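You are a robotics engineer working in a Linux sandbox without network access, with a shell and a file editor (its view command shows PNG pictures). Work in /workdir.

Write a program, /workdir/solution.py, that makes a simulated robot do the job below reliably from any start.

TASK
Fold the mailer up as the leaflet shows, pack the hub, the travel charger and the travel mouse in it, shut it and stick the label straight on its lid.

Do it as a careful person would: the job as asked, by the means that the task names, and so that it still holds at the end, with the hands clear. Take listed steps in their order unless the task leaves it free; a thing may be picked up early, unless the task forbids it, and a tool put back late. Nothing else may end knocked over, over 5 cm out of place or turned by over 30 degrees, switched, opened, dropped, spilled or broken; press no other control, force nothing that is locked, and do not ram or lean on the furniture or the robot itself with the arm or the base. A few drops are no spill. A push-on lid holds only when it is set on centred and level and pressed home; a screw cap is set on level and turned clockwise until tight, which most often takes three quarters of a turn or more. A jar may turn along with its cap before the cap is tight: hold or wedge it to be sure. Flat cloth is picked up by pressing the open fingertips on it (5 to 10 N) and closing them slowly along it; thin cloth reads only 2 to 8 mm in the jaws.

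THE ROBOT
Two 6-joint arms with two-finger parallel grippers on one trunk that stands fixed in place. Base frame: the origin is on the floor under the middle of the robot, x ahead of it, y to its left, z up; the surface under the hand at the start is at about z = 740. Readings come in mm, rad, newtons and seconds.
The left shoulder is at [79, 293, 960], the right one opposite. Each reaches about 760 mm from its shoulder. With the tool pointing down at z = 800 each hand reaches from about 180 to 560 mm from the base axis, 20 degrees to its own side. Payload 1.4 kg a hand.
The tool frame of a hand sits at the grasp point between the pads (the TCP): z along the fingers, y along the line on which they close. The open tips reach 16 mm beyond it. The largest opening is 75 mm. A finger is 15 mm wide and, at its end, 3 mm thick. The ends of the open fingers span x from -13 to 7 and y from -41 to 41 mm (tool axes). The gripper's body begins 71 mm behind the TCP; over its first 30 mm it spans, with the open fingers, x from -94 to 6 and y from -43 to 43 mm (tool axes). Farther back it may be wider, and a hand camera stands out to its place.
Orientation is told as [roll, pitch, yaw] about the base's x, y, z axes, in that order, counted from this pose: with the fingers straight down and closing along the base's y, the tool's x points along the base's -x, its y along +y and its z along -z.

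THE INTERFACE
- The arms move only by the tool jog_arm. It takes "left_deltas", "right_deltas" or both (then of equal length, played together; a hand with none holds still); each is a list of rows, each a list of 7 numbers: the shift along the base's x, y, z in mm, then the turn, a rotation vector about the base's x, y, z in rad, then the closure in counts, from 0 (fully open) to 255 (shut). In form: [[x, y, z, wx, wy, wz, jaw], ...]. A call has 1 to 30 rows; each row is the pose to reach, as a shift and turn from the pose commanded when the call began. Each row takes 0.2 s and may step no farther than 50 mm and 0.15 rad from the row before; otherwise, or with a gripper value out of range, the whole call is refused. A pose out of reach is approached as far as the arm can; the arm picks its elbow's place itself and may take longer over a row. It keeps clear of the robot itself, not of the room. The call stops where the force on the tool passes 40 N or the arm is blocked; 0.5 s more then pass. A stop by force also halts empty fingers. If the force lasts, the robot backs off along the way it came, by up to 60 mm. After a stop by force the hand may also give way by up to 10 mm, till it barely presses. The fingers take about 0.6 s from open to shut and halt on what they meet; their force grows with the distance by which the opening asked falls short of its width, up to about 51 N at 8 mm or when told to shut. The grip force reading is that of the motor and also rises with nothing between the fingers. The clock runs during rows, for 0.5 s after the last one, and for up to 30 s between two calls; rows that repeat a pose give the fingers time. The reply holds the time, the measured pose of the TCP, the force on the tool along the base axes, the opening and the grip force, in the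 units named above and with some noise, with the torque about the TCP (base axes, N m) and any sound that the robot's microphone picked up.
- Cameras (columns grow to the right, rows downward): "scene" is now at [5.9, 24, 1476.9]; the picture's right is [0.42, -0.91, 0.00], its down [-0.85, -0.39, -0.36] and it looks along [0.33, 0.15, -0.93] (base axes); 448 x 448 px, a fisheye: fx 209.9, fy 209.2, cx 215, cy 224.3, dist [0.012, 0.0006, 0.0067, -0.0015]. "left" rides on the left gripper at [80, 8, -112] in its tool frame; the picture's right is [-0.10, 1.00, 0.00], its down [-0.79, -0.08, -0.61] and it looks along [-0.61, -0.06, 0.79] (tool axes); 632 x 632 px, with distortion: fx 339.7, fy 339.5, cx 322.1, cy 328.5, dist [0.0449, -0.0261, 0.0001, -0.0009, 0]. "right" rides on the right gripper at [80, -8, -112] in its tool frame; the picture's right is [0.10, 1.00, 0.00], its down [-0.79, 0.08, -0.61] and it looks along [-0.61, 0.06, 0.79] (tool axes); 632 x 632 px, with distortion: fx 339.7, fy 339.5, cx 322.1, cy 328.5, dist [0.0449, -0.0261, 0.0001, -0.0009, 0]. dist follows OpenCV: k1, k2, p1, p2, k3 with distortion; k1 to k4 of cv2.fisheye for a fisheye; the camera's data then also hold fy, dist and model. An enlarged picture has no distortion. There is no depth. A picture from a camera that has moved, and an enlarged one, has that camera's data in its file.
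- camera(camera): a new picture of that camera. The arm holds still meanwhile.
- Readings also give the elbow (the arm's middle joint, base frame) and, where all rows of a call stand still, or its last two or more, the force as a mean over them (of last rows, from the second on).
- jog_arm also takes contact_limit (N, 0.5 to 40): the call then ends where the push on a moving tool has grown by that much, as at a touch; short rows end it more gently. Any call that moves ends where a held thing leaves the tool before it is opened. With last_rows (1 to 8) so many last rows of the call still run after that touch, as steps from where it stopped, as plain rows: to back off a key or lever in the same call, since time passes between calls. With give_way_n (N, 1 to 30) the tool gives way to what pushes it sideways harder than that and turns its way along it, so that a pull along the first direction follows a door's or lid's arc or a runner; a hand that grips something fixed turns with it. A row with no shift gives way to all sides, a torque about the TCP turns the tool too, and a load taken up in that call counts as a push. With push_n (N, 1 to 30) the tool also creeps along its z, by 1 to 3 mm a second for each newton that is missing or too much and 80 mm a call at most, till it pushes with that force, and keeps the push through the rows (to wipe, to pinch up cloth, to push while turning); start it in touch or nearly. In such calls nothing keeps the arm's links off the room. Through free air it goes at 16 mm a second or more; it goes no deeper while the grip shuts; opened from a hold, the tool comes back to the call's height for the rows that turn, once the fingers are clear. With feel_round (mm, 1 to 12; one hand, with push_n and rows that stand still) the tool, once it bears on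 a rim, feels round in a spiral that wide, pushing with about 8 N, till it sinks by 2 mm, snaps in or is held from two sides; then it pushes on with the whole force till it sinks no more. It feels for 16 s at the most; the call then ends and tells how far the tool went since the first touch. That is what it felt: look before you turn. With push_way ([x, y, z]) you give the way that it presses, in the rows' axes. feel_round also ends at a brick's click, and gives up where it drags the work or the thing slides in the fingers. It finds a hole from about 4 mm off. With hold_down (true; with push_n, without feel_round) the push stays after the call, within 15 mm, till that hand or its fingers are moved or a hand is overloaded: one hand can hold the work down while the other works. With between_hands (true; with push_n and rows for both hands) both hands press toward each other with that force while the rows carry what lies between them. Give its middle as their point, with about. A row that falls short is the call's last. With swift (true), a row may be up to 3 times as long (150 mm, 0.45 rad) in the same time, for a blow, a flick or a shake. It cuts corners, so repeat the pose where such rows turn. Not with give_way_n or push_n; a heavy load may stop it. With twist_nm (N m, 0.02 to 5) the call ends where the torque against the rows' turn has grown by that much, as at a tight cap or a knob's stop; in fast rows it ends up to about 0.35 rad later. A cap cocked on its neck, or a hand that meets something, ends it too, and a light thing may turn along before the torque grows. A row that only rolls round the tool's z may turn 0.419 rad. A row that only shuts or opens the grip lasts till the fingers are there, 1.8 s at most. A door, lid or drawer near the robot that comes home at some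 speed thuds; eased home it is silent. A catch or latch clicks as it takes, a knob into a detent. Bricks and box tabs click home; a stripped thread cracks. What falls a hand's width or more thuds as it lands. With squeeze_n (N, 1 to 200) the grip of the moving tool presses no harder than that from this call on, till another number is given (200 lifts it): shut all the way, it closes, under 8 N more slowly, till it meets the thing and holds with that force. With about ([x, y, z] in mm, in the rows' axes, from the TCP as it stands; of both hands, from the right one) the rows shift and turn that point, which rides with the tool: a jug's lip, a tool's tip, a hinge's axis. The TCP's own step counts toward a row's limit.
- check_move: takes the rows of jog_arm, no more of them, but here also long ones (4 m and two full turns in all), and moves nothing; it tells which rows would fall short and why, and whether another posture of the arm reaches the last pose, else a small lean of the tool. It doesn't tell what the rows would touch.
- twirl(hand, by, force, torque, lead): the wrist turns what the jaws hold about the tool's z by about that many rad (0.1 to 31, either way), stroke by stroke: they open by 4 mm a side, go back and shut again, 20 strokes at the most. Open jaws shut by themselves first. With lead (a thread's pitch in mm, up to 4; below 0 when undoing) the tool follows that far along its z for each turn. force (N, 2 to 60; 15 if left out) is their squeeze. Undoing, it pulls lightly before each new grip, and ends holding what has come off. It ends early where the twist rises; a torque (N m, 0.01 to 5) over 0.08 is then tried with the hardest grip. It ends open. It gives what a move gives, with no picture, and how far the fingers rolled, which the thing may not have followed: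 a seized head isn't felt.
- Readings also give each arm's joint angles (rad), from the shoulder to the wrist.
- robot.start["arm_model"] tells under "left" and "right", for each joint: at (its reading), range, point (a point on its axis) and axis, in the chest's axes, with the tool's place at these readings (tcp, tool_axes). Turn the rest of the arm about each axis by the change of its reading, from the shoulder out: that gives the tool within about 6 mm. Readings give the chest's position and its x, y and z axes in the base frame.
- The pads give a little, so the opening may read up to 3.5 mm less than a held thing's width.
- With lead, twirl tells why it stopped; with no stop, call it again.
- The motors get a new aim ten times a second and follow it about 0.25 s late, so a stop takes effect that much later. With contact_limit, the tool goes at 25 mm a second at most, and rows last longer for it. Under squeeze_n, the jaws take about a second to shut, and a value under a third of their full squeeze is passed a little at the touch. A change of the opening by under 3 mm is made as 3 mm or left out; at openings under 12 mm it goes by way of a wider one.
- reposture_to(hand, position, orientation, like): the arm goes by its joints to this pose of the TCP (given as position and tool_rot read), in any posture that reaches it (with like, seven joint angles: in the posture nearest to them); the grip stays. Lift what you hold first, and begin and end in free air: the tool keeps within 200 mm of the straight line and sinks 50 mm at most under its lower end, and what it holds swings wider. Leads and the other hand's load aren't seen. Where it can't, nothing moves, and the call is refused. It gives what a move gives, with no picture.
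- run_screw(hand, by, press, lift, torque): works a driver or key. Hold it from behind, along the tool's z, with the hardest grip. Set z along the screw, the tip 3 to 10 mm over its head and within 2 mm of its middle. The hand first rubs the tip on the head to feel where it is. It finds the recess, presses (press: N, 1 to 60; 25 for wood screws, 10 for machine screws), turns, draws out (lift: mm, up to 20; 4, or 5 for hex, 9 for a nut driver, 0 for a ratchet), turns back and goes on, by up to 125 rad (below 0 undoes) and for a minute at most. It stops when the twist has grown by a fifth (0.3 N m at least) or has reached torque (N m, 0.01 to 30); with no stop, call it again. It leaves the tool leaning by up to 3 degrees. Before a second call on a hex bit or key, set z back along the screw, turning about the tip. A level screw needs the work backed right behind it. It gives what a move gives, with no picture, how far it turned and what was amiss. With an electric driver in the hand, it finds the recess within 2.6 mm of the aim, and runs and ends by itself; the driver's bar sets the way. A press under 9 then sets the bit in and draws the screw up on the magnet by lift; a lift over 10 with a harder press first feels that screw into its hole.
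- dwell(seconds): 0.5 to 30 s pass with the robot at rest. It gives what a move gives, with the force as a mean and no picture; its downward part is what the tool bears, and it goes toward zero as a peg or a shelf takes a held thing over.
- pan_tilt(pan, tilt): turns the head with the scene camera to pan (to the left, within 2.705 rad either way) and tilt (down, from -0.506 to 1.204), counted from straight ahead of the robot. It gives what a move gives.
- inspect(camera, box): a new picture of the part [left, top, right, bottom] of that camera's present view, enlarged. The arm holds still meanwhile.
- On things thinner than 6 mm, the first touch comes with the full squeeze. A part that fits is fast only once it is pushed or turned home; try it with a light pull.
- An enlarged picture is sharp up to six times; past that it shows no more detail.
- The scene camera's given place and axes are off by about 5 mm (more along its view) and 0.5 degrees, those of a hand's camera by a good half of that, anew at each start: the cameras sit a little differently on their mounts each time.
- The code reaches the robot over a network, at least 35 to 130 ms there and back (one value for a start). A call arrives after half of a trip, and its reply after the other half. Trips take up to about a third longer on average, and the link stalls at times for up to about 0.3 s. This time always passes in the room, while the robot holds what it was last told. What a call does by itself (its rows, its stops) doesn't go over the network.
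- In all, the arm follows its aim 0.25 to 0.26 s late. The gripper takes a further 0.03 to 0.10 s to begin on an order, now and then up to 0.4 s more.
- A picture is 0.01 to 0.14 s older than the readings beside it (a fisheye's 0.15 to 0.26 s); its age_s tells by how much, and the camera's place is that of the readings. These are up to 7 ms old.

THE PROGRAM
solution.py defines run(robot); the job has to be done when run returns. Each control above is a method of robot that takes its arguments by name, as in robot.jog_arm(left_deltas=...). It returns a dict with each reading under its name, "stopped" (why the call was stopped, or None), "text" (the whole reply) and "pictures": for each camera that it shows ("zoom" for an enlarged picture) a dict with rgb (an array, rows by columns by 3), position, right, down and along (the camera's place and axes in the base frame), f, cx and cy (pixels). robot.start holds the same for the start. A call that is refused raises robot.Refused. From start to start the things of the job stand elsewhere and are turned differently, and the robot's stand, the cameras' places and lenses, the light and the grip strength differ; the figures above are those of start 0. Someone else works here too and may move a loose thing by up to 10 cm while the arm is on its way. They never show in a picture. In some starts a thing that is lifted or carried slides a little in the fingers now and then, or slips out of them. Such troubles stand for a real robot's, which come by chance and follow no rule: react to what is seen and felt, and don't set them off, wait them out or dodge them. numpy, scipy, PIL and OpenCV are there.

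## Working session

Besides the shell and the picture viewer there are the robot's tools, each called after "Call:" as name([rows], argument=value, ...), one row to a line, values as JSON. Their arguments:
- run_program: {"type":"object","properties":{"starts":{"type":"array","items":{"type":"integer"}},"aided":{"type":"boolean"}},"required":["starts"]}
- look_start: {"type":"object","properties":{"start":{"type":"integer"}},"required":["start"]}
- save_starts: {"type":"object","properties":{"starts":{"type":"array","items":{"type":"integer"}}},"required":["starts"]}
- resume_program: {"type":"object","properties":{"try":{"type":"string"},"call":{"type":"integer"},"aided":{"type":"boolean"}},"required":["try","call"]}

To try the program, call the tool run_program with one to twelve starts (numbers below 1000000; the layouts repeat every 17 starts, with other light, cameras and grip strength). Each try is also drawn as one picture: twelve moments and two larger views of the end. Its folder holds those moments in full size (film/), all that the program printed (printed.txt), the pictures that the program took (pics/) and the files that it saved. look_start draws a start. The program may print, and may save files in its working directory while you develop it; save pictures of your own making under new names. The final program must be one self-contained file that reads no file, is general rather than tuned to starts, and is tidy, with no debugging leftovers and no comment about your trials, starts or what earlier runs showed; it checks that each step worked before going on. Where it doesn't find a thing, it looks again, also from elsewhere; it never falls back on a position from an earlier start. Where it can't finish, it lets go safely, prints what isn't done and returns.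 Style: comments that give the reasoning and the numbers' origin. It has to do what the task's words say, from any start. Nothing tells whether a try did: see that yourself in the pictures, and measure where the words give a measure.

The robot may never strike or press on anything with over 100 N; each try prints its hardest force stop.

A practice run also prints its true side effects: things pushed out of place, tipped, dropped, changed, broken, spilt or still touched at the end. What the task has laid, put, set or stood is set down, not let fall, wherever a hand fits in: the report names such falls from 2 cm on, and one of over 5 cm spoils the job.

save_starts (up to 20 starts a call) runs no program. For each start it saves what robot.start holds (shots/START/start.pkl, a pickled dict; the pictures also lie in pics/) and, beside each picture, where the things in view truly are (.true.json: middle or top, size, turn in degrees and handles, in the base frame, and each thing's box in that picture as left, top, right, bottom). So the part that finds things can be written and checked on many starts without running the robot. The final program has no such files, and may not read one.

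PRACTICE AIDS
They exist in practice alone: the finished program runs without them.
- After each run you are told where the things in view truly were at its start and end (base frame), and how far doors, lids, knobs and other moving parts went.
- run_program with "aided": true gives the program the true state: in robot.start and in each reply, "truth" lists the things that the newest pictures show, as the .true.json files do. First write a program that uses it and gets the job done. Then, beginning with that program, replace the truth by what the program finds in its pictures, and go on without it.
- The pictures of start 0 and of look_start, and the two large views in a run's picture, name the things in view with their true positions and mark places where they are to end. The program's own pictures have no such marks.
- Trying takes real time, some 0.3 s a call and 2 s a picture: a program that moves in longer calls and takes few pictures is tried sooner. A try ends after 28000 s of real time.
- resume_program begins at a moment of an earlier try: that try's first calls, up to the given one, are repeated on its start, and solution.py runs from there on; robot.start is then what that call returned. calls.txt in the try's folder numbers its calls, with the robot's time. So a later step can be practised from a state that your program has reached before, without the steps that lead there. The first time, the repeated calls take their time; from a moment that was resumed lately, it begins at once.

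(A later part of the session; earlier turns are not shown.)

```bash
cd /workdir && cat src/e_move.py src/i_job.py
```

```text
# ---------------------------------------------------------------- moving the mailer about

MIDDLE = np.array([[45.0, 0.0]])    # of the smallest circle round the flat blank
# Where a fingertip may press to drag the blank; the first 16 stay low when its back crease is bent.
DRAG_POINTS = np.array([(x, side * y) for x, y in [
    (30, 185), (-30, 185), (30, 130), (-30, 130), (-85, 122), (-85, 40), (0, 60), (85, 122), (180, 110), (245, 55),
    (170, 30)] for side in SIDES])
# Lines along a hand's edges, in its own frame: x from and to, y with shut fingers, z, and the share
# of the opening that adds to y. Fingers first, then their rail, the motors and the camera.
HAND_POINTS = np.array([(x, side * y, z, side * share) for side in SIDES for x0, x1, y, z, share in [
    (-5, 6, 3, 0, 0.5), (-30, 6, 10, -26, 0.5), (-52, 6, 19, -47, 0.5), (-93, 6, 24, -66, 0.5),
    (-93, 6, 24, -82, 0.5), (-82, -3, 43, -82, 0), (-82, -3, 43, -102, 0), (-82, -3, 15, -102, 0),
    (-92, -14, 24, -135, 0), (-78, -10, 28, -168, 0), (-78, -10, 28, -200, 0), (-78, -10, 28, -235, 0),
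    (72, 102, 20, -124, 0), (72, 102, 20, -154, 0)] for x in np.linspace(x0, x1, 2 + (x1 - x0) // 25)])
WALLS_SHAPE = np.array(rectangle(-65, 75, -223, 223), float)    # what the mailer covers with two walls up
BOX_SHAPE = np.array(rectangle(-60, 85, -140, 140), float)      # and with all four
USUAL_PLACE = np.array([355.0, -10.0, 0.0])     # of the mailer: both hands have the most play round it
OVERHANG = 18.0                     # of the floor at the table's edge, to tip the blank; it would fall at 110
NEAREST = 203.0                     # at about 197 the flat blank's front edge meets the robot's column
STATIONS = np.mgrid[325:426:10, -150:131:10, -25:11:5].reshape(3, -1).T.astype(float)


def hand_points(tip, opening):
    return carry(tip, HAND_POINTS[:, :3] + opening * np.outer(HAND_POINTS[:, 3], [0, 1, 0]))


def off_plate(tcp, opening):
    """How far a hand keeps from the plate that carries the arms. The robot judges that by the pose it reads."""
    x, _, z = hand_points(tcp @ TIP, opening).T
    return np.max([x - 158, z - 855, 790 - z], 0).min()


def distances(taken):
    """For each cell of the map how far it is from the cells taken; negative within them."""
    outside, inside = (cv2.distanceTransform(np.uint8(part), cv2.DIST_L2, 5) for part in (taken == 0, taken > 0))
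    return CELL * np.minimum(outside - inside, 500)


def hindrance(arm, target, opening, heights):
    """How many points of a hand would meet something at a pose; infinite if the arm can't take it."""
    joints, points = arm.posture(target), hand_points(target, opening)
    if joints is None or arm.leeway(joints) < 0.04 or off_plate(arm.chain(joints)[0], opening) < 12:
        return np.inf
    return np.sum(points[:, 2] - TABLE_Z < heights[cells(points)] - 1)


class Mover(Bench):
    def spot(self, place, axes, point=(0, 0, 0)):
        """The pose of a hand that has a point of its own at a place; place and axes in the mailer's frame."""
        return self.box @ pose(np.asarray(place, float) - axes @ point, axes)

    def lag(self, arm):
        """What a hand lacks to its aim, in the mailer's frame."""
        return (arm.aim - arm.tip)[:3, 3] @ self.box[:3, :3]

    def travel(self, targets):
        """Swing hands {arm: (pose, opening)} through the air to poses that are high over the table."""
        self.rise(*targets)
        postures = {arm: arm.posture(target) for arm, (target, _) in targets.items()}
        if any(joints is None for joints in postures.values()):
            raise Stuck("a place is out of reach")
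        self.play({arm: arm.swing(joints, targets[arm][1]) for arm, joints in postures.items()})

    def stand_by(self, *arms):
        """Beside the mailer the hands hide little of it, and can turn any way."""
        self.travel({arm: (self.beside(arm), arm.opening) for arm in arms})

    def beside(self, arm):
        return pose([max(self.place[0] - 45, 300), self.place[1] + arm.side * 210, TABLE_Z + 110], mirrored(arm.side, 0, 25, 90))

    def hop(self, targets, height=70.0):
        """Bring hands {arm: (pose, opening)} to poses by way of a height over the table."""
        plans = {}
        for arm, (target, opening) in targets.items():
            ends = [pose([0, 0, max(0, TABLE_Z + height - end[2, 3])]) @ end for end in (arm.aim, target)]
            plans[arm] = arm.along([*ends, target], 180, opening=[arm.opening, opening, opening])
        self.play(plans)
        self.settle(*targets)

    def hold(self, arm, place, axes, force=22.0, height=70.0):
        target = self.spot([*place, CARD], axes)
        self.hop({arm: (pose(20 * UP) @ target, 0)}, height)
        self.move(arm, [target, target], 40, [(0, 0, 0), -force * UP])

    def unhold(self, *arms):
        self.play({arm: arm.along([arm.tip, pose(30 * UP) @ arm.tip], 80) for arm in arms})

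    def withdraw(self):
        """Let go of whatever the hands touch, draw them out the way that their fingers point, and park them."""
        for arm in self.arms.values():
            with suppress(Stuck):
                if arm.opening == 0 and arm.gap > 20:       # goods are set down first
                    self.move(arm, [pose((TABLE_Z + 4 - arm.tip[2, 3]) * UP) @ arm.tip], 25, contact_limit=8)
            with suppress(Stuck):
                self.move(arm, [arm.tip] * 3, opening=min(arm.gap + 14, FULL_OPENING), squeeze_n=200)
                self.move(arm, [arm.aim @ pose([0, 0, -50])])
        self.park(*self.arms.values())

    def insist(self, step, tries=4):
        """Do a step; where it goes wrong, let go, see how the mailer lies, and begin it again."""
        for _ in range(tries - 1):
            try:
                return step()
            except Stuck as trouble:
                print(f"Trying again, as {trouble}.")
                trace(self, "trouble", trouble, *self.arms.values())
            with suppress(Stuck):
                self.withdraw()
                if self.ground is not None:
                    self.locate()
        return step()

    def rehearse(self, step, place):
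        """Go through step(job) in the mind, with the mailer at a place.

        Returns a cost for coming near a joint's limit or the robot's plate, the points that the
        hands pass, and the moments {side: (joints, push, opening)} of the whole step."""
        twin, moves, moments = copy.copy(self), [], []
        twin.place, twin.arms = np.array(place), {side: copy.copy(arm) for side, arm in self.arms.items()}

        def play(plans, **_):
            for i in range(max(len(plan) for plan in plans.values())):
                for arm in (arm for arm in plans if i < len(plans[arm])):
                    moves.append((arm, *plans[arm][i]))
                    arm.joints, arm.push, arm.opening = plans[arm][i]
                    arm.goal = arm.joints
                moments.append({side: (arm.goal, arm.push, arm.opening) for side, arm in twin.arms.items()})
            return "heard: click, click"
        twin.play = play
        twin.settle = twin.rest = twin.survey = twin.expect = twin.sight = lambda *_: True
        twin.slip = lambda *_: None
        try:
            twin.stand_by(*twin.arms.values())
            del moves[:], moments[:-1]
            step(twin)
        except Stuck:
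            return np.inf, None, None
        leeway = min(arm.leeway(joints) for arm, joints, _, _ in moves)
        plate = min(off_plate(arm.asked(joints, push), opening) for arm, joints, push, opening in moves)
        points = np.concatenate([hand_points(arm.tip_at(joints), opening) for arm, joints, _, opening in moves])
        return 3000 * max(0, 0.05 - leeway) + 20 * max(0, 14 - plate), points, moments

    def clashes(self, moments):
        """In how many of the moments the robot would hold one arm off the other. Only it knows that, so it is asked."""
        steps = [{arm: (arm.asked(*moment[side][:2]), moment[side][2]) for side, arm in self.arms.items()}
                 for moment in moments[::2]]
        close, count = [step for step in steps if apart(*(to for to, _ in step.values()))[0] < 230], 0
        for i in range(0, len(close), 20):
            rows = {arm.name + "_deltas": [arm.row(*step[arm]) for step in steps[:1] + close[i:i + 20]] for arm in steps[0]}
            short = re.search(r"row ([\d, ]+)\(.*other arm", self.robot.check_move(**rows)["text"])
            count += 2 * len(short[1].split(",")) if short else 0
        return count

    def station(self, step, shape, before, places=STATIONS):
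        """Choose where the mailer, which covers a shape, is to lie for a step.

        Returns the cost of that place, the place, and the points through which the hands pass."""
        cost = np.linalg.norm((places - USUAL_PLACE) * [1.5, 1, 3], axis=1)
        cost += 50 * np.any(places != before, 1)
        cost += 1e4 * (placed(places, PANELS["floor"][3])[..., 0].min(1) < self.edge - OVERHANG - 1)
        for first in places[np.argsort(cost)]:
            if (points := self.rehearse(step, first)[1]) is not None:
                break
        else:
            raise Stuck("the arms can't reach round the mailer")
        points = np.r_[np.unique(6 * np.round(carry(invert(on_table(*first)), points) / 6), axis=0), edge_points(shape, 25)[0]]
        for height in (LOW, TALL):
            room = distances(self.heights >= height)
            cost += [12 * max(0, 14 - room[cells(placed(place, points[points[:, 2] < height]))].min()) for place in places]
        best = (np.inf,)
        for _ in range(40):
            i = cost.argmin()
            if cost[i] >= best[0]:
                break
            lack, points, moments = self.rehearse(step, places[i])
            if cost[i] + lack < best[0] and (count := self.clashes(moments)):
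                lack += 60 + 5 * count
            best = min(best, (cost[i] + lack, places[i], points), key=lambda choice: choice[0])
            # Places near a poor one are likely to be poor too.
            cost += min(lack, 100) * np.exp(-np.sum(((places - places[i]) / [15, 25, 8]) ** 2, 1))
            cost[i] = np.inf
        return best

    def expect(self, worked, trouble):
        if not worked:
            raise Stuck(trouble)

    def route(self, start, goal):
        """Places, one drag apart, by which the flat blank gets to a goal without touching what has to stay."""
        room, turned = distances(self.heights), shift(start, goal)[2]
        rim = edge_points(OUTLINE, 40)[0][:, :2] - MIDDLE
        ends = placed([start, goal], MIDDLE)[:, 0]
        ways = [np.c_[[ends[0], by, by, ends[1]], start[2] + turned * np.array([0, *shares, 1])]
                for by in [ends[1], *grid(np.arange(self.edge + 130, 500, 20), np.arange(-200, 201, 20), 0).reshape(-1, 3)[:, :2]]
                for shares in ((1, 1), (0.5, 0.5), (0, 0), (0, 1), (0.25, 0.75))]

        def cost(way):
            gaps = room[cells(placed(np.linspace(way[:-1], way[1:], 10), rim))].min(-1)
            lengths = np.linalg.norm(np.diff(way, axis=0) * [1, 1, 3], axis=1)
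            return lengths @ (1 + np.mean(np.maximum(0, 25 - gaps) ** 2, 0) / 40) + 30 * np.count_nonzero(lengths > 1)
        way, places = min(ways, key=cost), []
        for a, b in zip(way, way[1:]):
            count = int(np.ceil(max(abs(b - a) / [200, 200, 40]) - 0.02))
            places += [np.r_[placed(a + (b - a) * (i + 1) / count, -MIDDLE)[0], a[2] + (b - a)[2] * (i + 1) / count]
                       for i in range(count)]
        return places

    def drag_way(self, arm, tracks, top, other):
        """The poses of a hand along the track farthest out on its side that it can follow, clear of the other's way."""
        heights = self.heights_but()
        for track in sorted(tracks, key=lambda track: -min(arm.side * track[:, 1])):
            out = track - arm.points[0, :2]
            # Beyond 400 mm from its shoulder a hand has to lean outward.
            lean = np.interp(np.linalg.norm(out, axis=1).max(), [380, 620], [0, 45])
            for twist in ((30, 65) if top == CARD else (-35,)) if track[:, 0].min() > self.edge + 12 else ():
                axes = hand(bearing(out[3]) - arm.side * twist, lean, bearing(out[3]))
                way = [pose([*point, TABLE_Z + top], axes) for point in track]
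                tried = [way[0], way[3], way[5], pose(100 * UP) @ way[0], pose(30 * UP) @ way[5]]
                if (all(cdist(hand_points(a, 0), hand_points(b, 0)).min() > 35 for a, b in zip(way, other))
                        and not any(hindrance(arm, at, 0, heights) for at in tried)):
                    return way
        raise Stuck("the mailer is out of reach")

    def drag(self, goal, points, top=CARD):
        """Drag the mailer to a place under two fingertips, which press on two of the points."""
        tracks = placed(np.linspace(self.place, self.place + shift(self.place, goal), 6), points)
        # A fingertip creeps over the card by 2 mm and a sixth of its way, so it starts that much behind.
        tracks += (tracks - tracks.mean(0)) * (0.17 + 2 / (np.linalg.norm(tracks[5] - tracks[0], axis=1)[:, None] + 1))
        ways, way = {}, []
        for arm in self.arms.values():
            ways[arm] = way = self.drag_way(arm, tracks.swapaxes(0, 1), top, way)
        self.travel({arm: (pose(100 * UP) @ way[0], 0) for arm, way in ways.items()})
        self.hop({arm: (pose(25 * UP) @ way[0], 0) for arm, way in ways.items()})
        self.play({arm: arm.along(way[:1] * 2, 50, [(0, 0, 0), -8 * UP]) for arm, way in ways.items()})
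        # The push is right only at the height where the card stopped the finger.
        slips = {arm: arm.tip[:3, 3] - way[0][:3, 3] for arm, way in ways.items()}
        ways = {arm: pose(slips[arm] * UP) @ way for arm, way in ways.items()}
        # The table's friction takes 3 N; what the soft arms still lag is then made up.
        pulls = {arm: 3 * unit(np.diff(way, axis=0)[:, :3, 3]) - 8 * UP for arm, way in ways.items()}
        self.play({arm: arm.along(way[1:], 80, pulls[arm]) for arm, way in ways.items()})
        with suppress(Stuck):
            for _ in range(4):
                lags = {arm: (way[-1][:3, 3] + slips[arm] - arm.tip[:3, 3]) * [1, 1, 0] for arm, way in ways.items()}
                if max(map(np.linalg.norm, lags.values())) < 2 or "out of reach" in self.play(
                        {arm: arm.along([pose(lag) @ arm.aim], 40, arm.push) for arm, lag in lags.items()}):
                    break
        self.unhold(*ways)
        self.place = np.array(goal, float)
        self.park(*ways)

    def slide(self, goal, near_enough):
        """Bring the blank to a place, looking after each drag where it has got to."""
        places = self.route(self.place, goal)
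        for _ in range(len(places) + 6):
            if len(places) <= 1 and np.all(abs(shift(self.place, goal)) < near_enough):
                return
            self.drag(places.pop(0) if places else goal, DRAG_POINTS[:16] if self.folds else DRAG_POINTS)
            if self.locate() > 40:
                places = self.route(self.place, goal)
            trace(self, "dragged", self.place, goal)
        raise Stuck("the blank doesn't slide to its place")


# ---------------------------------------------------------------- the job


class Job(Labeller):
    def plan(self):
        """Choose a place for each step, and the hands that work in it. Returns the cells that this needs free."""
        def walls(side, first):
            return lambda job: (job.raise_walls(side), job.grip_back(job.arms[-first], job.place))
        brink = np.array([(max(self.edge + FLOOR_X - OVERHANG, NEAREST), y, 0) for y in range(-150, 131, 10)])
        ways = {side: self.station(lambda job: job.prise(side), OUTLINE, self.place, brink) for side in (RIGHT, LEFT)}
        self.prise_side = min(ways, key=lambda side: ways[side][0] - 40 * self.lever(self.arms[-side])[0])
        choices = [ways[self.prise_side]]
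        ways = {(side, first): self.station(walls(side, first), OUTLINE, choices[0][1]) for side in (RIGHT, LEFT) for first in SIDES}
        self.wall_side, self.first = min(ways, key=lambda way: ways[way][0])
        choices.append(ways[self.wall_side, self.first])
        # Each step ends with the grip by which the mailer is taken to the next one's place.
        for shape, step in [
                (WALLS_SHAPE, lambda job: (job.first_side(self.first, job.place), job.grip_front(job.arms[self.first], job.place))),
                (BOX_SHAPE, lambda job: (job.second_side(-self.first, job.place), job.grip_front(job.arms[RIGHT], job.place))),
                (BOX_SHAPE, lambda job: (job.fold_flaps(job.place), job.tuck_in()))]:
            choices.append(self.station(step, shape, choices[-1][1]))
        costs, self.stations, points = zip(*choices)
        trace(self, "note", self.wall_side, self.first, *zip(np.round(costs), self.stations))
        self.expect(max(costs) < np.inf, "there is no room to fold the mailer")
        points, needed = np.concatenate(points), np.zeros_like(patch(OUTLINE))
        needed[cells(points[points[:, 2] < TABLE_Z + GOODS_HEIGHT + 15])] = 1
        way = [self.place, *self.route(self.place, self.stations[0]), *self.stations[1:]]
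        for i, (start, goal) in enumerate(zip(way, way[1:])):
            for place in np.linspace(start, start + shift(start, goal), 8):
                needed |= patch(placed(place, OUTLINE if i < len(way) - 4 else WALLS_SHAPE))
        return cv2.dilate(needed, disc(16))

    def make_room(self):
        needed = self.plan()
        for name in GOODS[::-1]:
            self.set_aside(name, needed)
        self.park(*self.arms.values())
        self.find_blank()

    def open_blank(self):
        """Give the back crease a first bend, so that pressing on one half of the blank lifts the other."""
        self.slide(self.stations[0], [6, 12, 3])
        self.prise(self.prise_side)
        self.park(*self.arms.values())
        self.locate()

    def look_round(self):
        self.gauge()
        trace(self, "gauged")
        self.measure_edge()
        self.chart()

    def stand_walls(self):
        if "front" not in self.folds:
            self.slide(self.stations[1], [8, 10, 3])
        self.raise_walls(self.wall_side)

    def bring_to_rest(self):
        if np.any(abs(shift(self.place, self.stations[4])) > [12, 20, 5]):
            self.grip_front(self.arms[RIGHT], self.stations[4])
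            self.let_go(self.arms[RIGHT])

    def steps(self):
        return [
            ("finding the things", self.look_round),
            ("making room", self.make_room),
            ("opening the blank", self.open_blank),
            ("the front and back walls", self.stand_walls),
            ("the first side wall", lambda: self.first_side(self.first, self.stations[2])),
            ("the second side wall", lambda: self.second_side(-self.first, self.stations[3])),
            ("moving the box", self.bring_to_rest),
            *((f"packing the {name}", lambda name=name: self.pack(name)) for name in GOODS),
            ("the lid's flaps", lambda: self.fold_flaps(self.stations[4])),
            ("shutting the lid", lambda: self.shut(self.stations[4])),
            ("the label", self.stick_label)]


def run(robot):
    job = Job(robot)
    steps = job.steps()
    for done, (_, step) in enumerate(steps):
        try:
            job.insist(step)
        except (Stuck, robot.Refused) as trouble:
            with suppress(Stuck, robot.Refused):
                job.withdraw()
            print(f"Stopped, as {trouble}. Not done: {', '.join(name for name, _ in steps[done:])}.")
            return
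    print("The mailer is folded, packed, shut and labelled.")
```

```bash
cd /workdir && cat src/f_fold.py src/g_shut.py
```

```text
def folded(panel, point, folds, flat="floor"):
    """Where the folds put a point of the flat blank while one panel stays on the table."""
    frames = panel_frames(np.eye(4), folds)
    return carry(invert(frames[flat]) @ frames[panel], point)


def hook(edge, way, tilt, depth, lean, opening):
    """The step that puts the outer fingertip a depth past the edge of a panel which stands at a tilt."""
    slant = min(lean, 90 - tilt)        # the pad bears on the edge, or the tip on the face
    return edge - depth * (way * sin(slant) + UP * cos(slant)), lean, opening


def across(way, tilt, force):
    """A force square to a tilted panel, folding it further."""
    return force * (UP * cos(tilt) - way * sin(tilt))


def rolled(side):
    """The folds of a finished side wall."""
    return {("outer", side): 90, ("rim", side): 80, ("inner", side): 100, ("front ear", side): 90, ("back ear", side): 90}


def under_tuck(side, back, lid, inboard=20.0):
    """The step that has a hand's shut fingers under the tuck flap, from its side."""
    below = np.interp(back + lid, [0, 60, 90, 110], [25, 17, 8, 3])
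    return (folded("tuck", [242, side * (87.3 - inboard), -below], {"back": back, "lid": lid}),
            mirrored(side, np.interp(back, [50, 110], [-10, 60]), np.interp(back, [80, 140], [50, 30]),
                     np.interp(back, [20, 70], [68, 90])))


class Folder(Packer):
    def fingers(self, way, axes, steps):
        """Poses for steps (place, lean against the way, opening) of the fingertip that is outermost along a way."""
        pad = np.array([0, np.sign(axes[:, 1] @ way) / 2, 0])
        return [self.spot(place, about(np.cross(UP, way), lean) @ axes, opening * pad) for place, lean, opening in steps]

    def lead(self, arm, way, axes, steps, speed=70.0, push=(0, 0, 0), **options):
        return self.move(arm, self.fingers(way, axes, steps), speed, np.asarray(push, float) @ self.box[:3, :3].T, [step[2] for step in steps], **options)

    def stroke(self, arm, steps, speed=100.0, push=(0, 0, 0)):
        """Lead the shut fingers' ends through steps (place, axes)."""
        return self.move(arm, [self.spot(*step) for step in steps], speed, np.asarray(push, float) @ self.box[:3, :3].T, 0)

    def reach_under(self, arm):
        place, axes = under_tuck(arm.side, 14, 0, -22)
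        self.stroke(arm, [((0, arm.side * 150, 150), mirrored(arm.side, 20, 30, 70)), (place + [-10, arm.side * 25, 80], axes),
                          (place, axes), under_tuck(arm.side, 14, 0)], 170)

    def lever(self, arm):
        """How far beyond the table's edge the robot's plate lets a fingertip press on the blank, and the pose for that."""
        lean, toward = (np.interp(self.edge, [160, 195], ends) for ends in ((48, 38), (168, 145)))
        joints = arm.posture(pose([self.edge + 20, self.place[1], TABLE_Z], mirrored(arm.side, 85, lean, toward)))
        for beyond in range(30, 3, -1):
            target = pose([self.edge - beyond, self.place[1] + arm.side * 60, TABLE_Z + CARD], mirrored(arm.side, 85, lean, toward))
            joints = arm.solve(target, arm.goal if joints is None else joints)[0]
            if off_plate(arm.asked(joints, np.zeros(3)), 0) > 3:
                break
        return beyond, target

    def prise(self, side):
        """Tip the blank over the table's edge, put a finger under its raised end, and bend the back crease with that."""
        arm, holder, outward = self.arms[side], self.arms[-side], np.interp(self.place[0], [250, 330], [5, 17])
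        axes = mirrored(side, -outward, 52, 90 - outward)

        def under(back, lid=0.0, inboard=25.0):
            # The jaws stay open: on the lower finger's pad the card doesn't slide off sideways.
            place = folded("tuck", [234, side * (TUCK_Y - inboard), -22], {"back": back, "lid": lid})
            return self.spot(place, axes, (0, side * FULL_OPENING / 2, 0))
        # A tilt of one in four is enough; at one in two the blank slides. A short lever is pressed
        # harder, and the blank then comes to rest against the underside of the hand.
        beyond, lever = self.lever(holder)
        lever = pose(-beyond / 4 * UP) @ lever
        self.stand_by(holder, arm)
        self.hop({holder: (pose([40, 0, 28]) @ lever, 0)}, 45)
        self.move(holder, [pose([5, 0, 6 + beyond / 4]) @ lever], 60)
        self.move(holder, [lever] * 2, 30, [(0, 0, 0), -np.interp(beyond, [8, 25], [18, 1.5]) * UP])
        trace(self, "tipped", holder)
        self.move(arm, [pose(80 * UP) @ under(15, 0, -45), under(15, 0, -20), under(15)], 150, opening=FULL_OPENING)
        trace(self, "under", arm)
        self.move(holder, [lever, pose([10, 0, 15]) @ lever, pose([45, 0, 45]) @ lever], 50)
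        self.hold(holder, (22, -side * 40), mirrored(-side, 90, 30, np.interp(self.edge, [150, 250], [125, 95])), 14, 45)
        self.move(arm, [under(30, 3), under(44, 8)], 120)
        self.rest(2)
        trace(self, "prised", arm)
        self.folds = {"floor": 0, "back": 18, "lid": 6}
        self.survey("back")
        bent, self.folds = self.folds["back"] >= 18, {"floor": 4, "back": 14}
        self.move(arm, [under(28, 2), under(12), under(12, 0, -40)], 120)
        self.unhold(holder)
        self.expect(bent, "the back crease didn't bend")

    def crease_front(self, arm):
        """With the back wall held down the floor stands off the table, and a finger gets under the front wall."""
        out, axes = PANELS["front"][2], mirrored(arm.side, 90)

        def at(reach, back, front, depth=0.0):
            return folded("front", [-FLOOR_X - reach, arm.side * 40, depth], {"back": back, "front": front}, "back")
        down = hand(0, 22, 0)[:, 2]
        self.lead(arm, out, axes, [(at(WALL + 8, 0, 0) + 70 * UP, 10, 70), (at(WALL + 7, 0, 0) + 5 * UP, 22, 70)], 120)
        trace(self, "under", arm)
        self.lead(arm, out, axes, [(at(WALL - max(0, 6 - back / 7), back, 0) + depth * down, 22, opening) for back, depth, opening in
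                                 [(6, 12, 60), (20, 15, 50), (35, 16, 40), (50, 18, 30), (66, 19, 20)]], 90)
        self.lead(arm, out, axes, [(at(38, 66, 0, CARD / 2), 24, 0)] * 3)
        trace(self, "gripped", arm)
        self.expect(self.has_card(arm), "the front wall isn't in the jaws")
        self.lead(arm, out, axes, [(at(38, back, tilt - back, CARD / 2), 90 - tilt, 0) for back, tilt in
                                 [(50, 72), (33, 82), (16, 95), (0, 110)]], 70, np.outer([1, 2, 3, 4], -UP))
        self.folds = {**self.folds, "front": 80}
        self.lead(arm, out, axes, [(at(reach, 0, front), lean, opening) for reach, front, lean, opening in
                                 [(39, 110, -20, 10), (41, 112, -18, 24), (43, 122, -12, 24), (43, 132, -10, 24), (43, 142, -10, 24)]], 40,
                  [(3, 0, -3), (5, 0, -2.5), (5, 0, -3), (4.5, 0, -4), (4.5, 0, -8)])
        # It must rest at 85 degrees or more, or its ears keep the side walls from latching. Beyond 136 degrees
        # they bear on the flat side walls, which takes this much force, counted from where the finger truly is.
        for push in [(6, 0, -14), (8, 0, -21), (8, 0, -24)]:
            self.move(arm, [pose(-self.lag(arm) * UP) @ arm.aim], 40, self.box[:3, :3] @ push)
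            trace(self, "over", arm)
        self.rest(9)
        self.lead(arm, out, axes, [(at(42, 5, 110), 5, 40), (at(35, 10, 60), 18, 75)])
        trace(self, "free", arm)

    def hold_side(self, arm):
        self.hold(arm, (10, arm.side * 195), mirrored(arm.side, 60, 38, 90), height=30)

    def raise_lid(self, arm):
        holder, out, axes, y = self.arms[-arm.side], PANELS["front"][2], mirrored(arm.side, 90), arm.side * 40
        angles = (10, 25, 40, 55, 68)
        self.lead(arm, out, axes, [((-72, y, 90), 10, 75), ((-72, y, 50), 18, 75), ((-68.5, y, 4), 20, 75)], 110)
        self.lead(arm, out, axes, [hook(folded("floor", [-FLOOR_X, y, 0], {"back": back}, "back"), out, back, 14, 20, 75)
                                 for back in angles], 100, [across(out, back, 1.5) for back in angles])
        self.rest(4)
        trace(self, "cranked", arm)

        def wall(back, front, depth=CARD / 2):
            return folded("front", [-FLOOR_X - 35, y, depth], {"back": back, "front": front}, "back")
        self.lead(arm, out, axes, [hook(folded("floor", [-FLOOR_X, y, 0], {"back": 30}, "back"), out, 30, 10, 15, 75),
                                 (wall(30, 75, -25), -12, 60)], 100)
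        self.lead(arm, out, axes, [(wall(30, 74), -14, 0)] * 3)
        trace(self, "gripped", arm)
        self.expect(self.has_card(arm), "the front wall isn't in the jaws")
        self.move(holder, [holder.tip, pose(25 * UP) @ holder.tip, self.spot([60, holder.side * 190, 90], mirrored(holder.side, 60, 25, 90))], 150)
        self.lead(arm, out, axes, [(wall(15, 80), -5, 0), (wall(0, 85), 5, 0)], 40, [(0, 0, 0), -3 * UP])
        self.folds = {"front": 85, "back": 22}
        self.hold_side(holder)
        self.lead(arm, out, axes, [(wall(0, 85, -15), 5, 30), (wall(0, 85, -15) + 60 * UP, 5, 30)], 120)
        trace(self, "lid up", arm)

    def crease_back(self, arm):
        def steps(*angles):
            return [under_tuck(arm.side, *pair) for pair in angles]
        self.reach_under(arm)
        self.stroke(arm, steps((30, 3), (45, 8), (60, 12), (75, 15), (90, 16)), 150)
        self.stroke(arm, steps((107, 17), (124, 18), (139, 18)), 130, across(PANELS["back"][2], 140, 1.2))
        self.rest(8)
        trace(self, "back over", arm)
        self.stroke(arm, steps((120, 14), (100, 9), (80, 3), (68, 0), (68, 0, -50)), 170)

    def back_grip(self, side, angle):
        return self.spot(folded("back", [FLOOR_X + 41, side * 78, CARD / 2], {"back": angle}),
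                         about([0, 1, 0], 90 - angle) @ mirrored(side, -90, 46, 90))

    def raise_walls(self, side):
        """Steps 1 and 2 of the leaflet, with the hand of one side at work and the other holding."""
        arm, holder = self.arms[side], self.arms[-side]
        self.stand_by(holder, arm)
        if "floor" in self.folds or not self.folds:
            self.hold(holder, (95, -side * 30), mirrored(-side, 60, 45, 110), height=50)
            if "front" not in self.folds:
                self.crease_front(arm)
            self.raise_lid(arm)
        else:
            self.hold_side(holder)
        self.crease_back(arm)
        self.unhold(holder)
        self.stand_by(arm, holder)
        self.folds = {"front": 85, "back": 82, "lid": 6}
        self.survey("lid")
        self.expect(self.folds["lid"] > -15, "the back wall doesn't stand")

    def has_card(self, arm):
        return 1.2 < arm.gap < 4.5

    def take_along(self, arm, grip, goal):
        """Slide the mailer to a place by the wall that a hand grips, and press it on the table there."""
        for last in (False, False, True):
            self.move(arm, [grip], 80, -10 * UP)
            self.survey("lid")
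            start, held, way = self.place, invert(self.box) @ grip, shift(self.place, goal)
            if last or np.all(abs(way) < [6, 6, 3]):
                break
            self.place = start + way
            if way[1] * arm.side < -10:     # the other hand makes room for the wing that comes toward it
                self.stand_by(self.arms[-arm.side])
            self.move(arm, [on_table(*(start + share * way)) @ held for share in np.linspace(0, 1, 5)], 80)
            grip = arm.aim
        self.expect(np.linalg.norm(self.lag(arm)[:2]) < 11, "something holds the mailer back")

    def grip_back(self, arm, goal):
        """Take the back wall from the hand's own end, bring the mailer to a place and press it on the table."""
        target = self.back_grip(arm.side, 81)
        near = pose(5 * self.box[:3, 0]) @ target
        beside = pose(arm.side * 100 * self.box[:3, 1] + 20 * UP) @ near
        self.move(arm, [pose(40 * UP) @ beside, beside, near], 170, opening=66)
        self.settle(arm)
        self.move(arm, [target] * 4, 80, opening=[36, 0, 0, 0])
        self.expect(self.has_card(arm), "the back wall isn't in the jaws")
        self.take_along(arm, self.back_grip(arm.side, 87), goal)
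        trace(self, "back gripped", arm)

    def fold_ear(self, arm, wall):
        side, sign = arm.side, PANELS[wall][2][0]
        ear, axes = (wall + " ear", side), mirrored(side, -70, 33, 60)

        def step(angle, reach=40.0):
            return folded(ear, [sign * (FLOOR_X + 20), side * (EAR_Y + reach), -4], {wall: 86, ear: angle}), axes
        first = step(-35, 45)[0]
        outside = first + [0, side * 35, 0]
        self.stroke(arm, [(outside + 70 * UP, axes), (outside + 5 * UP, axes), (first, axes)], 170)
        angles = np.array([0, 30, 60, 90, 115, 142])
        self.stroke(arm, [step(angle) for angle in angles], 70, 1.8 * np.c_[-sign * cos(angles), -side * sin(angles), 0 * angles])
        self.rest(6)
        trace(self, "ear over", arm)
        through = np.linalg.norm(self.lag(arm)) < 12        # the crease alone holds the finger back by 7 mm at most
        self.stroke(arm, [step(100), step(55), (step(55)[0] + [0, side * 30, 70], axes)], 150)
        self.expect(through, f"a {wall} ear doesn't fold in")

    def right_front(self, arm):
        """Folding an ear leaves the front wall leaning out: push it upright again."""
        side, axes = arm.side, mirrored(arm.side, 0, 25, 60)
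        steps = [((-88, side * 70, 100), axes), ((-88, side * 70, 45), axes), ((-59, side * 70, 45), axes)]
        self.stroke(arm, steps[:1], 150)
        self.stroke(arm, steps[1:], 70, [(0, 0, 0), (2, 0, 0)])
        self.rest(3)
        trace(self, "righted", arm)
        self.stroke(arm, steps[1::-1], 100)

    def let_go(self, arm, opening=30, away=(0, 0, 55)):
        here = arm.tip
        self.move(arm, [here, here, here, pose(self.box[:3, :3] @ away) @ here], 120, opening=[arm.opening, opening, opening, opening])
        self.move(arm, [self.beside(arm)], 200)

    def side_steps(self, side, angles):
        steps, out = [], PANELS["outer", side][2]
        for outer in angles:
            give = min(outer / 3, 10)
            folds = {("outer", side): outer, ("rim", side): give, ("inner", side): give}
            steps.append((hook(folded(("inner", side), [-12, side * 222.2, 0], folds), out, outer + 2 * give, 18, 30, 0)[0] + 2 * out, -44, 0))
        return steps

    def raise_side(self, arm, lifted):
        side, holder = arm.side, self.arms[-arm.side]
        out, held, axes = PANELS["outer", side][2], holder.aim, hand(0, 20)
        self.lead(arm, -out, axes, [((-12, side * 246, 100), -44, 0), ((-12, side * 246, 20), -44, 0)], 170)
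        self.move(holder, [pose(lifted[:3, 3], about(self.box[:3, 0], side * 5) @ lifted[:3, :3])], 60)
        trace(self, "lifted")
        self.lead(arm, -out, axes, [((-12, side * 240, 5), -44, 0), ((-12, side * 212, 6), -44, 0)] + self.side_steps(side, [20]), 80)
        self.move(holder, [held, held], 60, [(0, 0, 0), -10 * UP])
        self.lead(arm, -out, axes, self.side_steps(side, [35, 50, 65, 80]), 100)
        trace(self, "raised")

    def roll_side(self, arm):
        """Roll the inner leaf over with the upper finger, while the lower one backs the outer wall."""
        side, axes = arm.side, hand(0, 25)
        out = PANELS["outer", side][2]

        def face(tilt):
            folds = {("outer", side): 90, ("rim", side): tilt / 2 - 45, ("inner", side): tilt / 2 - 45}
            return folded(("inner", side), [-8, side * 207, -1], folds)
        steps = [(120, 44, 40), (140, 43, 60), (160, 40, 60), (185, 30, 56), (210, 14, 48), (228, 0, 40), (238, -12, 38)]
        if not self.lies_flat(side):    # a wall that has sprung open again is met from the outside
            steps = steps[2:]
            self.lead(arm, -out, axes, [(face(160) + 45 * out + height * UP, -40, 60) for height in (50, 0)], 150)
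        self.folds = {**self.folds, **rolled(side), ("outer", side): 70, ("rim", side): 60, ("inner", side): 60}
        self.lead(arm, -out, axes, [(face(tilt), -lean, opening) for tilt, lean, opening in steps], 80,
                  [across(out, tilt, 2.5) * [1, tilt < 180, 1] for tilt, _, _ in steps])
        trace(self, "roll", arm)

    def lies_flat(self, side):
        return self.folds.get(("outer", side), 0) < 40

    def latch_side(self, arm):
        side, axes = arm.side, hand(0, 25)
        out = PANELS["outer", side][2]

        def pinch(y, z, lean, tight):
            return (-8, side * y, z), lean, (104.6 - y) * cos(lean) + (58 - z) * sin(lean) - tight
        heard = self.lead(arm, -out, axes, [pinch(75, 25, 24, 0)], 70)
        heard += self.lead(arm, -out, axes, [pinch(85, 31, 22, 1), pinch(93, 34, 18, 1)], 25)
        for tight, force in ((5, 7), (7, 10), (10, 14)):
            heard += self.lead(arm, -out, axes, [pinch(96, 34, 18, tight - 1)] * 3, 25)
            trace(self, "squeezed", arm)
            heard += self.lead(arm, -out, axes, [pinch(96, 28, 35, tight - 1)] * 2, 40, -force * UP)
            trace(self, "down", arm)
            if heard.count("click") >= 2:
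                break
            heard += self.lead(arm, -out, axes, [pinch(93, 28, 35, -3)] * 2 + [pinch(93, 34, 18, -2)], 60)
        self.lead(arm, -out, axes, [pinch(84, 31, 30, -8)] * 2 + [((-8, side * 80, 70), 10, 45)], 100)
        trace(self, "pressed", arm)
        return heard.count("click")

    def front_grip(self, side):
        return self.spot([-FLOOR_X, side * 60, 43], mirrored(side, 90, 52, 90))

    def grip_front(self, arm, goal):
        """Take the front wall near the hand's own end, bring the mailer to a place and press it on the table."""
        target = self.front_grip(arm.side)
        self.hop({arm: (pose(35 * UP) @ target, 36)}, 90)
        self.move(arm, [target] * 4, 80, opening=[36, 0, 0, 0])
        self.expect(self.has_card(arm), "the front wall isn't in the jaws")
        self.take_along(arm, target, goal)
        trace(self, "front gripped", arm)

    def first_side(self, side, goal):
        arm, holder = self.arms[side], self.arms[-side]
        self.grip_back(holder, goal)
        if self.lies_flat(side):
            self.fold_ear(arm, "front")
            self.fold_ear(arm, "back")
            self.right_front(arm)
            self.raise_side(arm, pose(18 * UP - side * 9 * self.box[:3, 1]) @ self.back_grip(-side, 72))
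        else:
            self.right_front(arm)
        self.roll_side(arm)
        self.expect(self.latch_side(arm) >= 2, "the side wall's tabs didn't click")
        self.let_go(arm, 45)
        self.let_go(holder, 60, (5, -side * 100, 40))
        self.folds = {**self.folds, "front": 88, "back": 87, **rolled(side)}
        self.survey("lid")

    def second_side(self, side, goal):
        arm, holder = self.arms[side], self.arms[-side]
        self.grip_front(holder, goal)
        if self.lies_flat(side):
            self.fold_ear(arm, "front")
            self.fold_ear(arm, "back")
            self.raise_side(arm, pose(14 * UP) @ holder.aim)
        self.roll_side(arm)
        self.let_go(holder)
        self.expect(self.latch_side(arm) >= 2, "the side wall's tabs didn't click")
        self.let_go(arm, 45)
        self.folds = {**self.folds, "front": 90, "back": 89, **rolled(side)}
        self.survey("lid")


def on_lid(panel, point, lid=0.0, fold=0.0):
    """Where a point of the lid, or of a flap folded on it, is when the tray stands."""
    return folded(panel, point, {panel: fold, "back": 90, "lid": lid})


def square_to(tilt, force):
    """A force on the outer face of a panel that leans forward from upright by a tilt."""
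    return -force * np.array([cos(tilt), 0, sin(tilt)])


class Shutter(Folder):
    def crease_tuck(self, arm):
        side, lid = arm.side, self.folds.get("lid", 6) - 2

        def grip(tilt, lid, short=0.0):
            return self.spot(on_lid("tuck", [243 + short, side * 58, CARD / 2], lid, tilt - lid),
                             about([0, 1, 0], -tilt) @ mirrored(side, 90, 14, 90))
        self.move(arm, [grip(lid, lid, 55), grip(lid, lid)], 170, opening=60)
        self.move(arm, [grip(lid, lid)] * 4, 80, opening=[30, 0, 0, 0])
        trace(self, "gripped", arm)
        self.expect(self.has_card(arm), "the tuck flap isn't in the jaws")
        self.move(arm, [grip(*angles) for angles in [(30, 0), (55, -8), (72, -20), (82, -35)]], 130)
        self.rest(5)
        trace(self, "tuck", arm)
        self.move(arm, [grip(66, -18), grip(60, -5), grip(60, -5), grip(60, -5), grip(60, -5, 45)], 170, opening=[0, 0, 30, 30, 30])
        self.folds = {**self.folds, "tuck": 64, "lid": -8}
        trace(self, "free")

    def fold_wing(self, arm):
        """Turn a wing in the jaws, which spares the limp lid any push, and then bend it far over with the outer finger."""
        side, lid = arm.side, self.folds.get("lid", 6) - 2

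        def grip(angle, reach=26.0, opening=0.0, short=0.0):
            turned, tilt = -10 if opening else 90 - angle, lid - angle / 14
            return self.spot(on_lid(("wing", side), [178, side * (WING_Y + reach), CARD / 2], tilt, angle),
                             about([0, 1, 0], -tilt) @ mirrored(side, turned, 49, turned), (0, side * opening / 2, short))
        if self.folds.get(("wing", side), 0) < 35:
            self.move(arm, [grip(0, short=60), grip(0)], 170, opening=60)
            self.settle(arm)
            self.move(arm, [grip(0)] * 4, 80, opening=[30, 0, 0, 0])
            trace(self, "gripped", arm)
            self.expect(self.has_card(arm), "the wing isn't in the jaws")
            self.move(arm, [grip(angle) for angle in (25, 50, 75, 100)], 170)
            self.folds = {**self.folds, ("wing", side): 55}
            # The finger gets clear of the wing first; else it sticks where it gripped, with too short a lever.
            self.move(arm, [grip(85, 26, 26), grip(50, 30, 26)], 70, opening=26)
        else:
            self.move(arm, [grip(50, 37, 26, 60)], 170, opening=26)
        angles = np.array([50, 75, 100, 115, 130, 148])
        pushes = np.c_[-cos(angles), -side * sin(angles), 0 * angles] * np.c_[np.interp(angles, [50, 100], [0, 2.8])]
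        self.move(arm, [grip(angle, 37, 26) for angle in angles], 60, pushes @ self.box[:3, :3].T, 26)
        self.rest(8)
        trace(self, "wing", arm)
        self.move(arm, [grip(110, 37, 26), grip(70, 37, 26), grip(70, 37, 26, 45)], 150)
        self.folds = {**self.folds, ("wing", side): 85}
        trace(self, "free")

    def tuck_in(self):
        arm, backer, out = self.arms[RIGHT], self.arms[LEFT], PANELS["front"][2]
        axes, behind, ajar = hand(90, 16, 90), mirrored(LEFT, 0, 58, 98), self.folds["lid"] - 2

        def astride(lid, tuck, above=0.0):
            return on_lid("tuck", [254.5, 0, 0], lid, tuck) + above * UP, max(lid - 40, 3) + above / 3, 43

        def lower(*angles):
            pushes = [square_to(lid + tuck, (tuck - 64) / 9) + square_to(lid, 1.8) for lid, tuck in angles]
            self.lead(arm, out, axes, [astride(*pair) for pair in angles], 60, pushes)
            trace(self, "led", arm, backer)
            return self.lag(arm) @ out < 9
        self.stroke(backer, [((85, 190, 90), behind), ((85, 20, 35), behind), ((66, -5, 25), behind)], 170)
        self.lead(arm, out, axes, [((-20, -140, 220), 12, 43), astride(ajar, 64, 28), astride(ajar, 64, 12)], 170)
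        self.settle(arm, backer)
        trace(self, "above")
        way = [(ajar + 3, 80), *((lid, 88) for lid in (5, 20, 35) if lid > ajar + 8), (48, 92)]
        if passed := lower(*way):
            self.move(backer, [backer.aim], push=2.5 * self.box[:3, :3] @ out)
            lower((54, 102), (57, 113), (63, 113), (72, 108))
            for x, z, lean, push in [(-54, 64, 20, (1.5, 0, -6)), (-60, 64, 8, (0, 0, -7)), (-64, 63, -5, (0, 0, -12))]:
                self.lead(arm, out, axes, [((x, 0, z), lean, 43)], 50, push)
                trace(self, "rolled", arm, backer)
            self.rest(9)
            trace(self, "home", *self.arms.values())
            self.folds = {**self.folds, "tuck": 90, "lid": 90}
        else:
            self.lead(arm, out, axes, [astride(25, 85), astride(ajar + 10, 64, 12), astride(ajar + 5, 64, 28)], 100)
            self.folds = {**self.folds, ("wing", LEFT): 80, ("wing", RIGHT): 80}
        self.move(backer, [backer.tip, self.spot((85, 20, 35), behind), self.spot((85, 190, 90), behind)], 150)
        self.unhold(arm)
        self.let_go(arm, 43)
        self.stand_by(backer)
        trace(self, "free")
        self.expect(passed, "a wing catches on a side wall")

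    def fold_flaps(self, goal):
        """Step 6 of the leaflet: the lid's wings and its tuck flap. Only what isn't yet bent far enough is worked on."""
        for side in SIDES * 2:
            arm, holder = self.arms[side], self.arms[-side]
            wing, tuck = self.folds.get(("wing", side), 0) < 85, side == RIGHT and self.folds.get("tuck", 0) < 35
            if wing or tuck:
                self.grip_front(holder, goal)
                if wing:
                    self.fold_wing(arm)
                if tuck:
                    self.crease_tuck(arm)
                self.let_go(arm, 30, (0, side * 35, 5))
                self.let_go(holder)
                self.survey("lid", "tuck", ("wing", side))

    def shut(self, goal):
        """Step 7 of the leaflet."""
        if self.folds["lid"] < 45:
            self.fold_flaps(goal)
        self.tuck_in()
        self.survey()
        # From the head a half open lid has the same outline as a shut one, so a hand looks from the side.
        arm = self.arms[LEFT]
        self.park(self.arms[RIGHT])
        self.travel({arm: (self.spot((0, 200, 130), mirrored(LEFT, 90, 25, 90)), FULL_OPENING)})
        self.rest()
        picture = self.look_from(arm)
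        brown = brownness(picture, table_colour(picture, placed(self.place, rectangle(-90, 90, -200, 150))))
        self.folds = fit_mailer(picture, brown, self.place, self.folds, ["lid"])[1]
        trace(self, "shut", picture, self.folds["lid"])
        self.expect(self.folds["lid"] > 82, "the lid doesn't stay shut")
```

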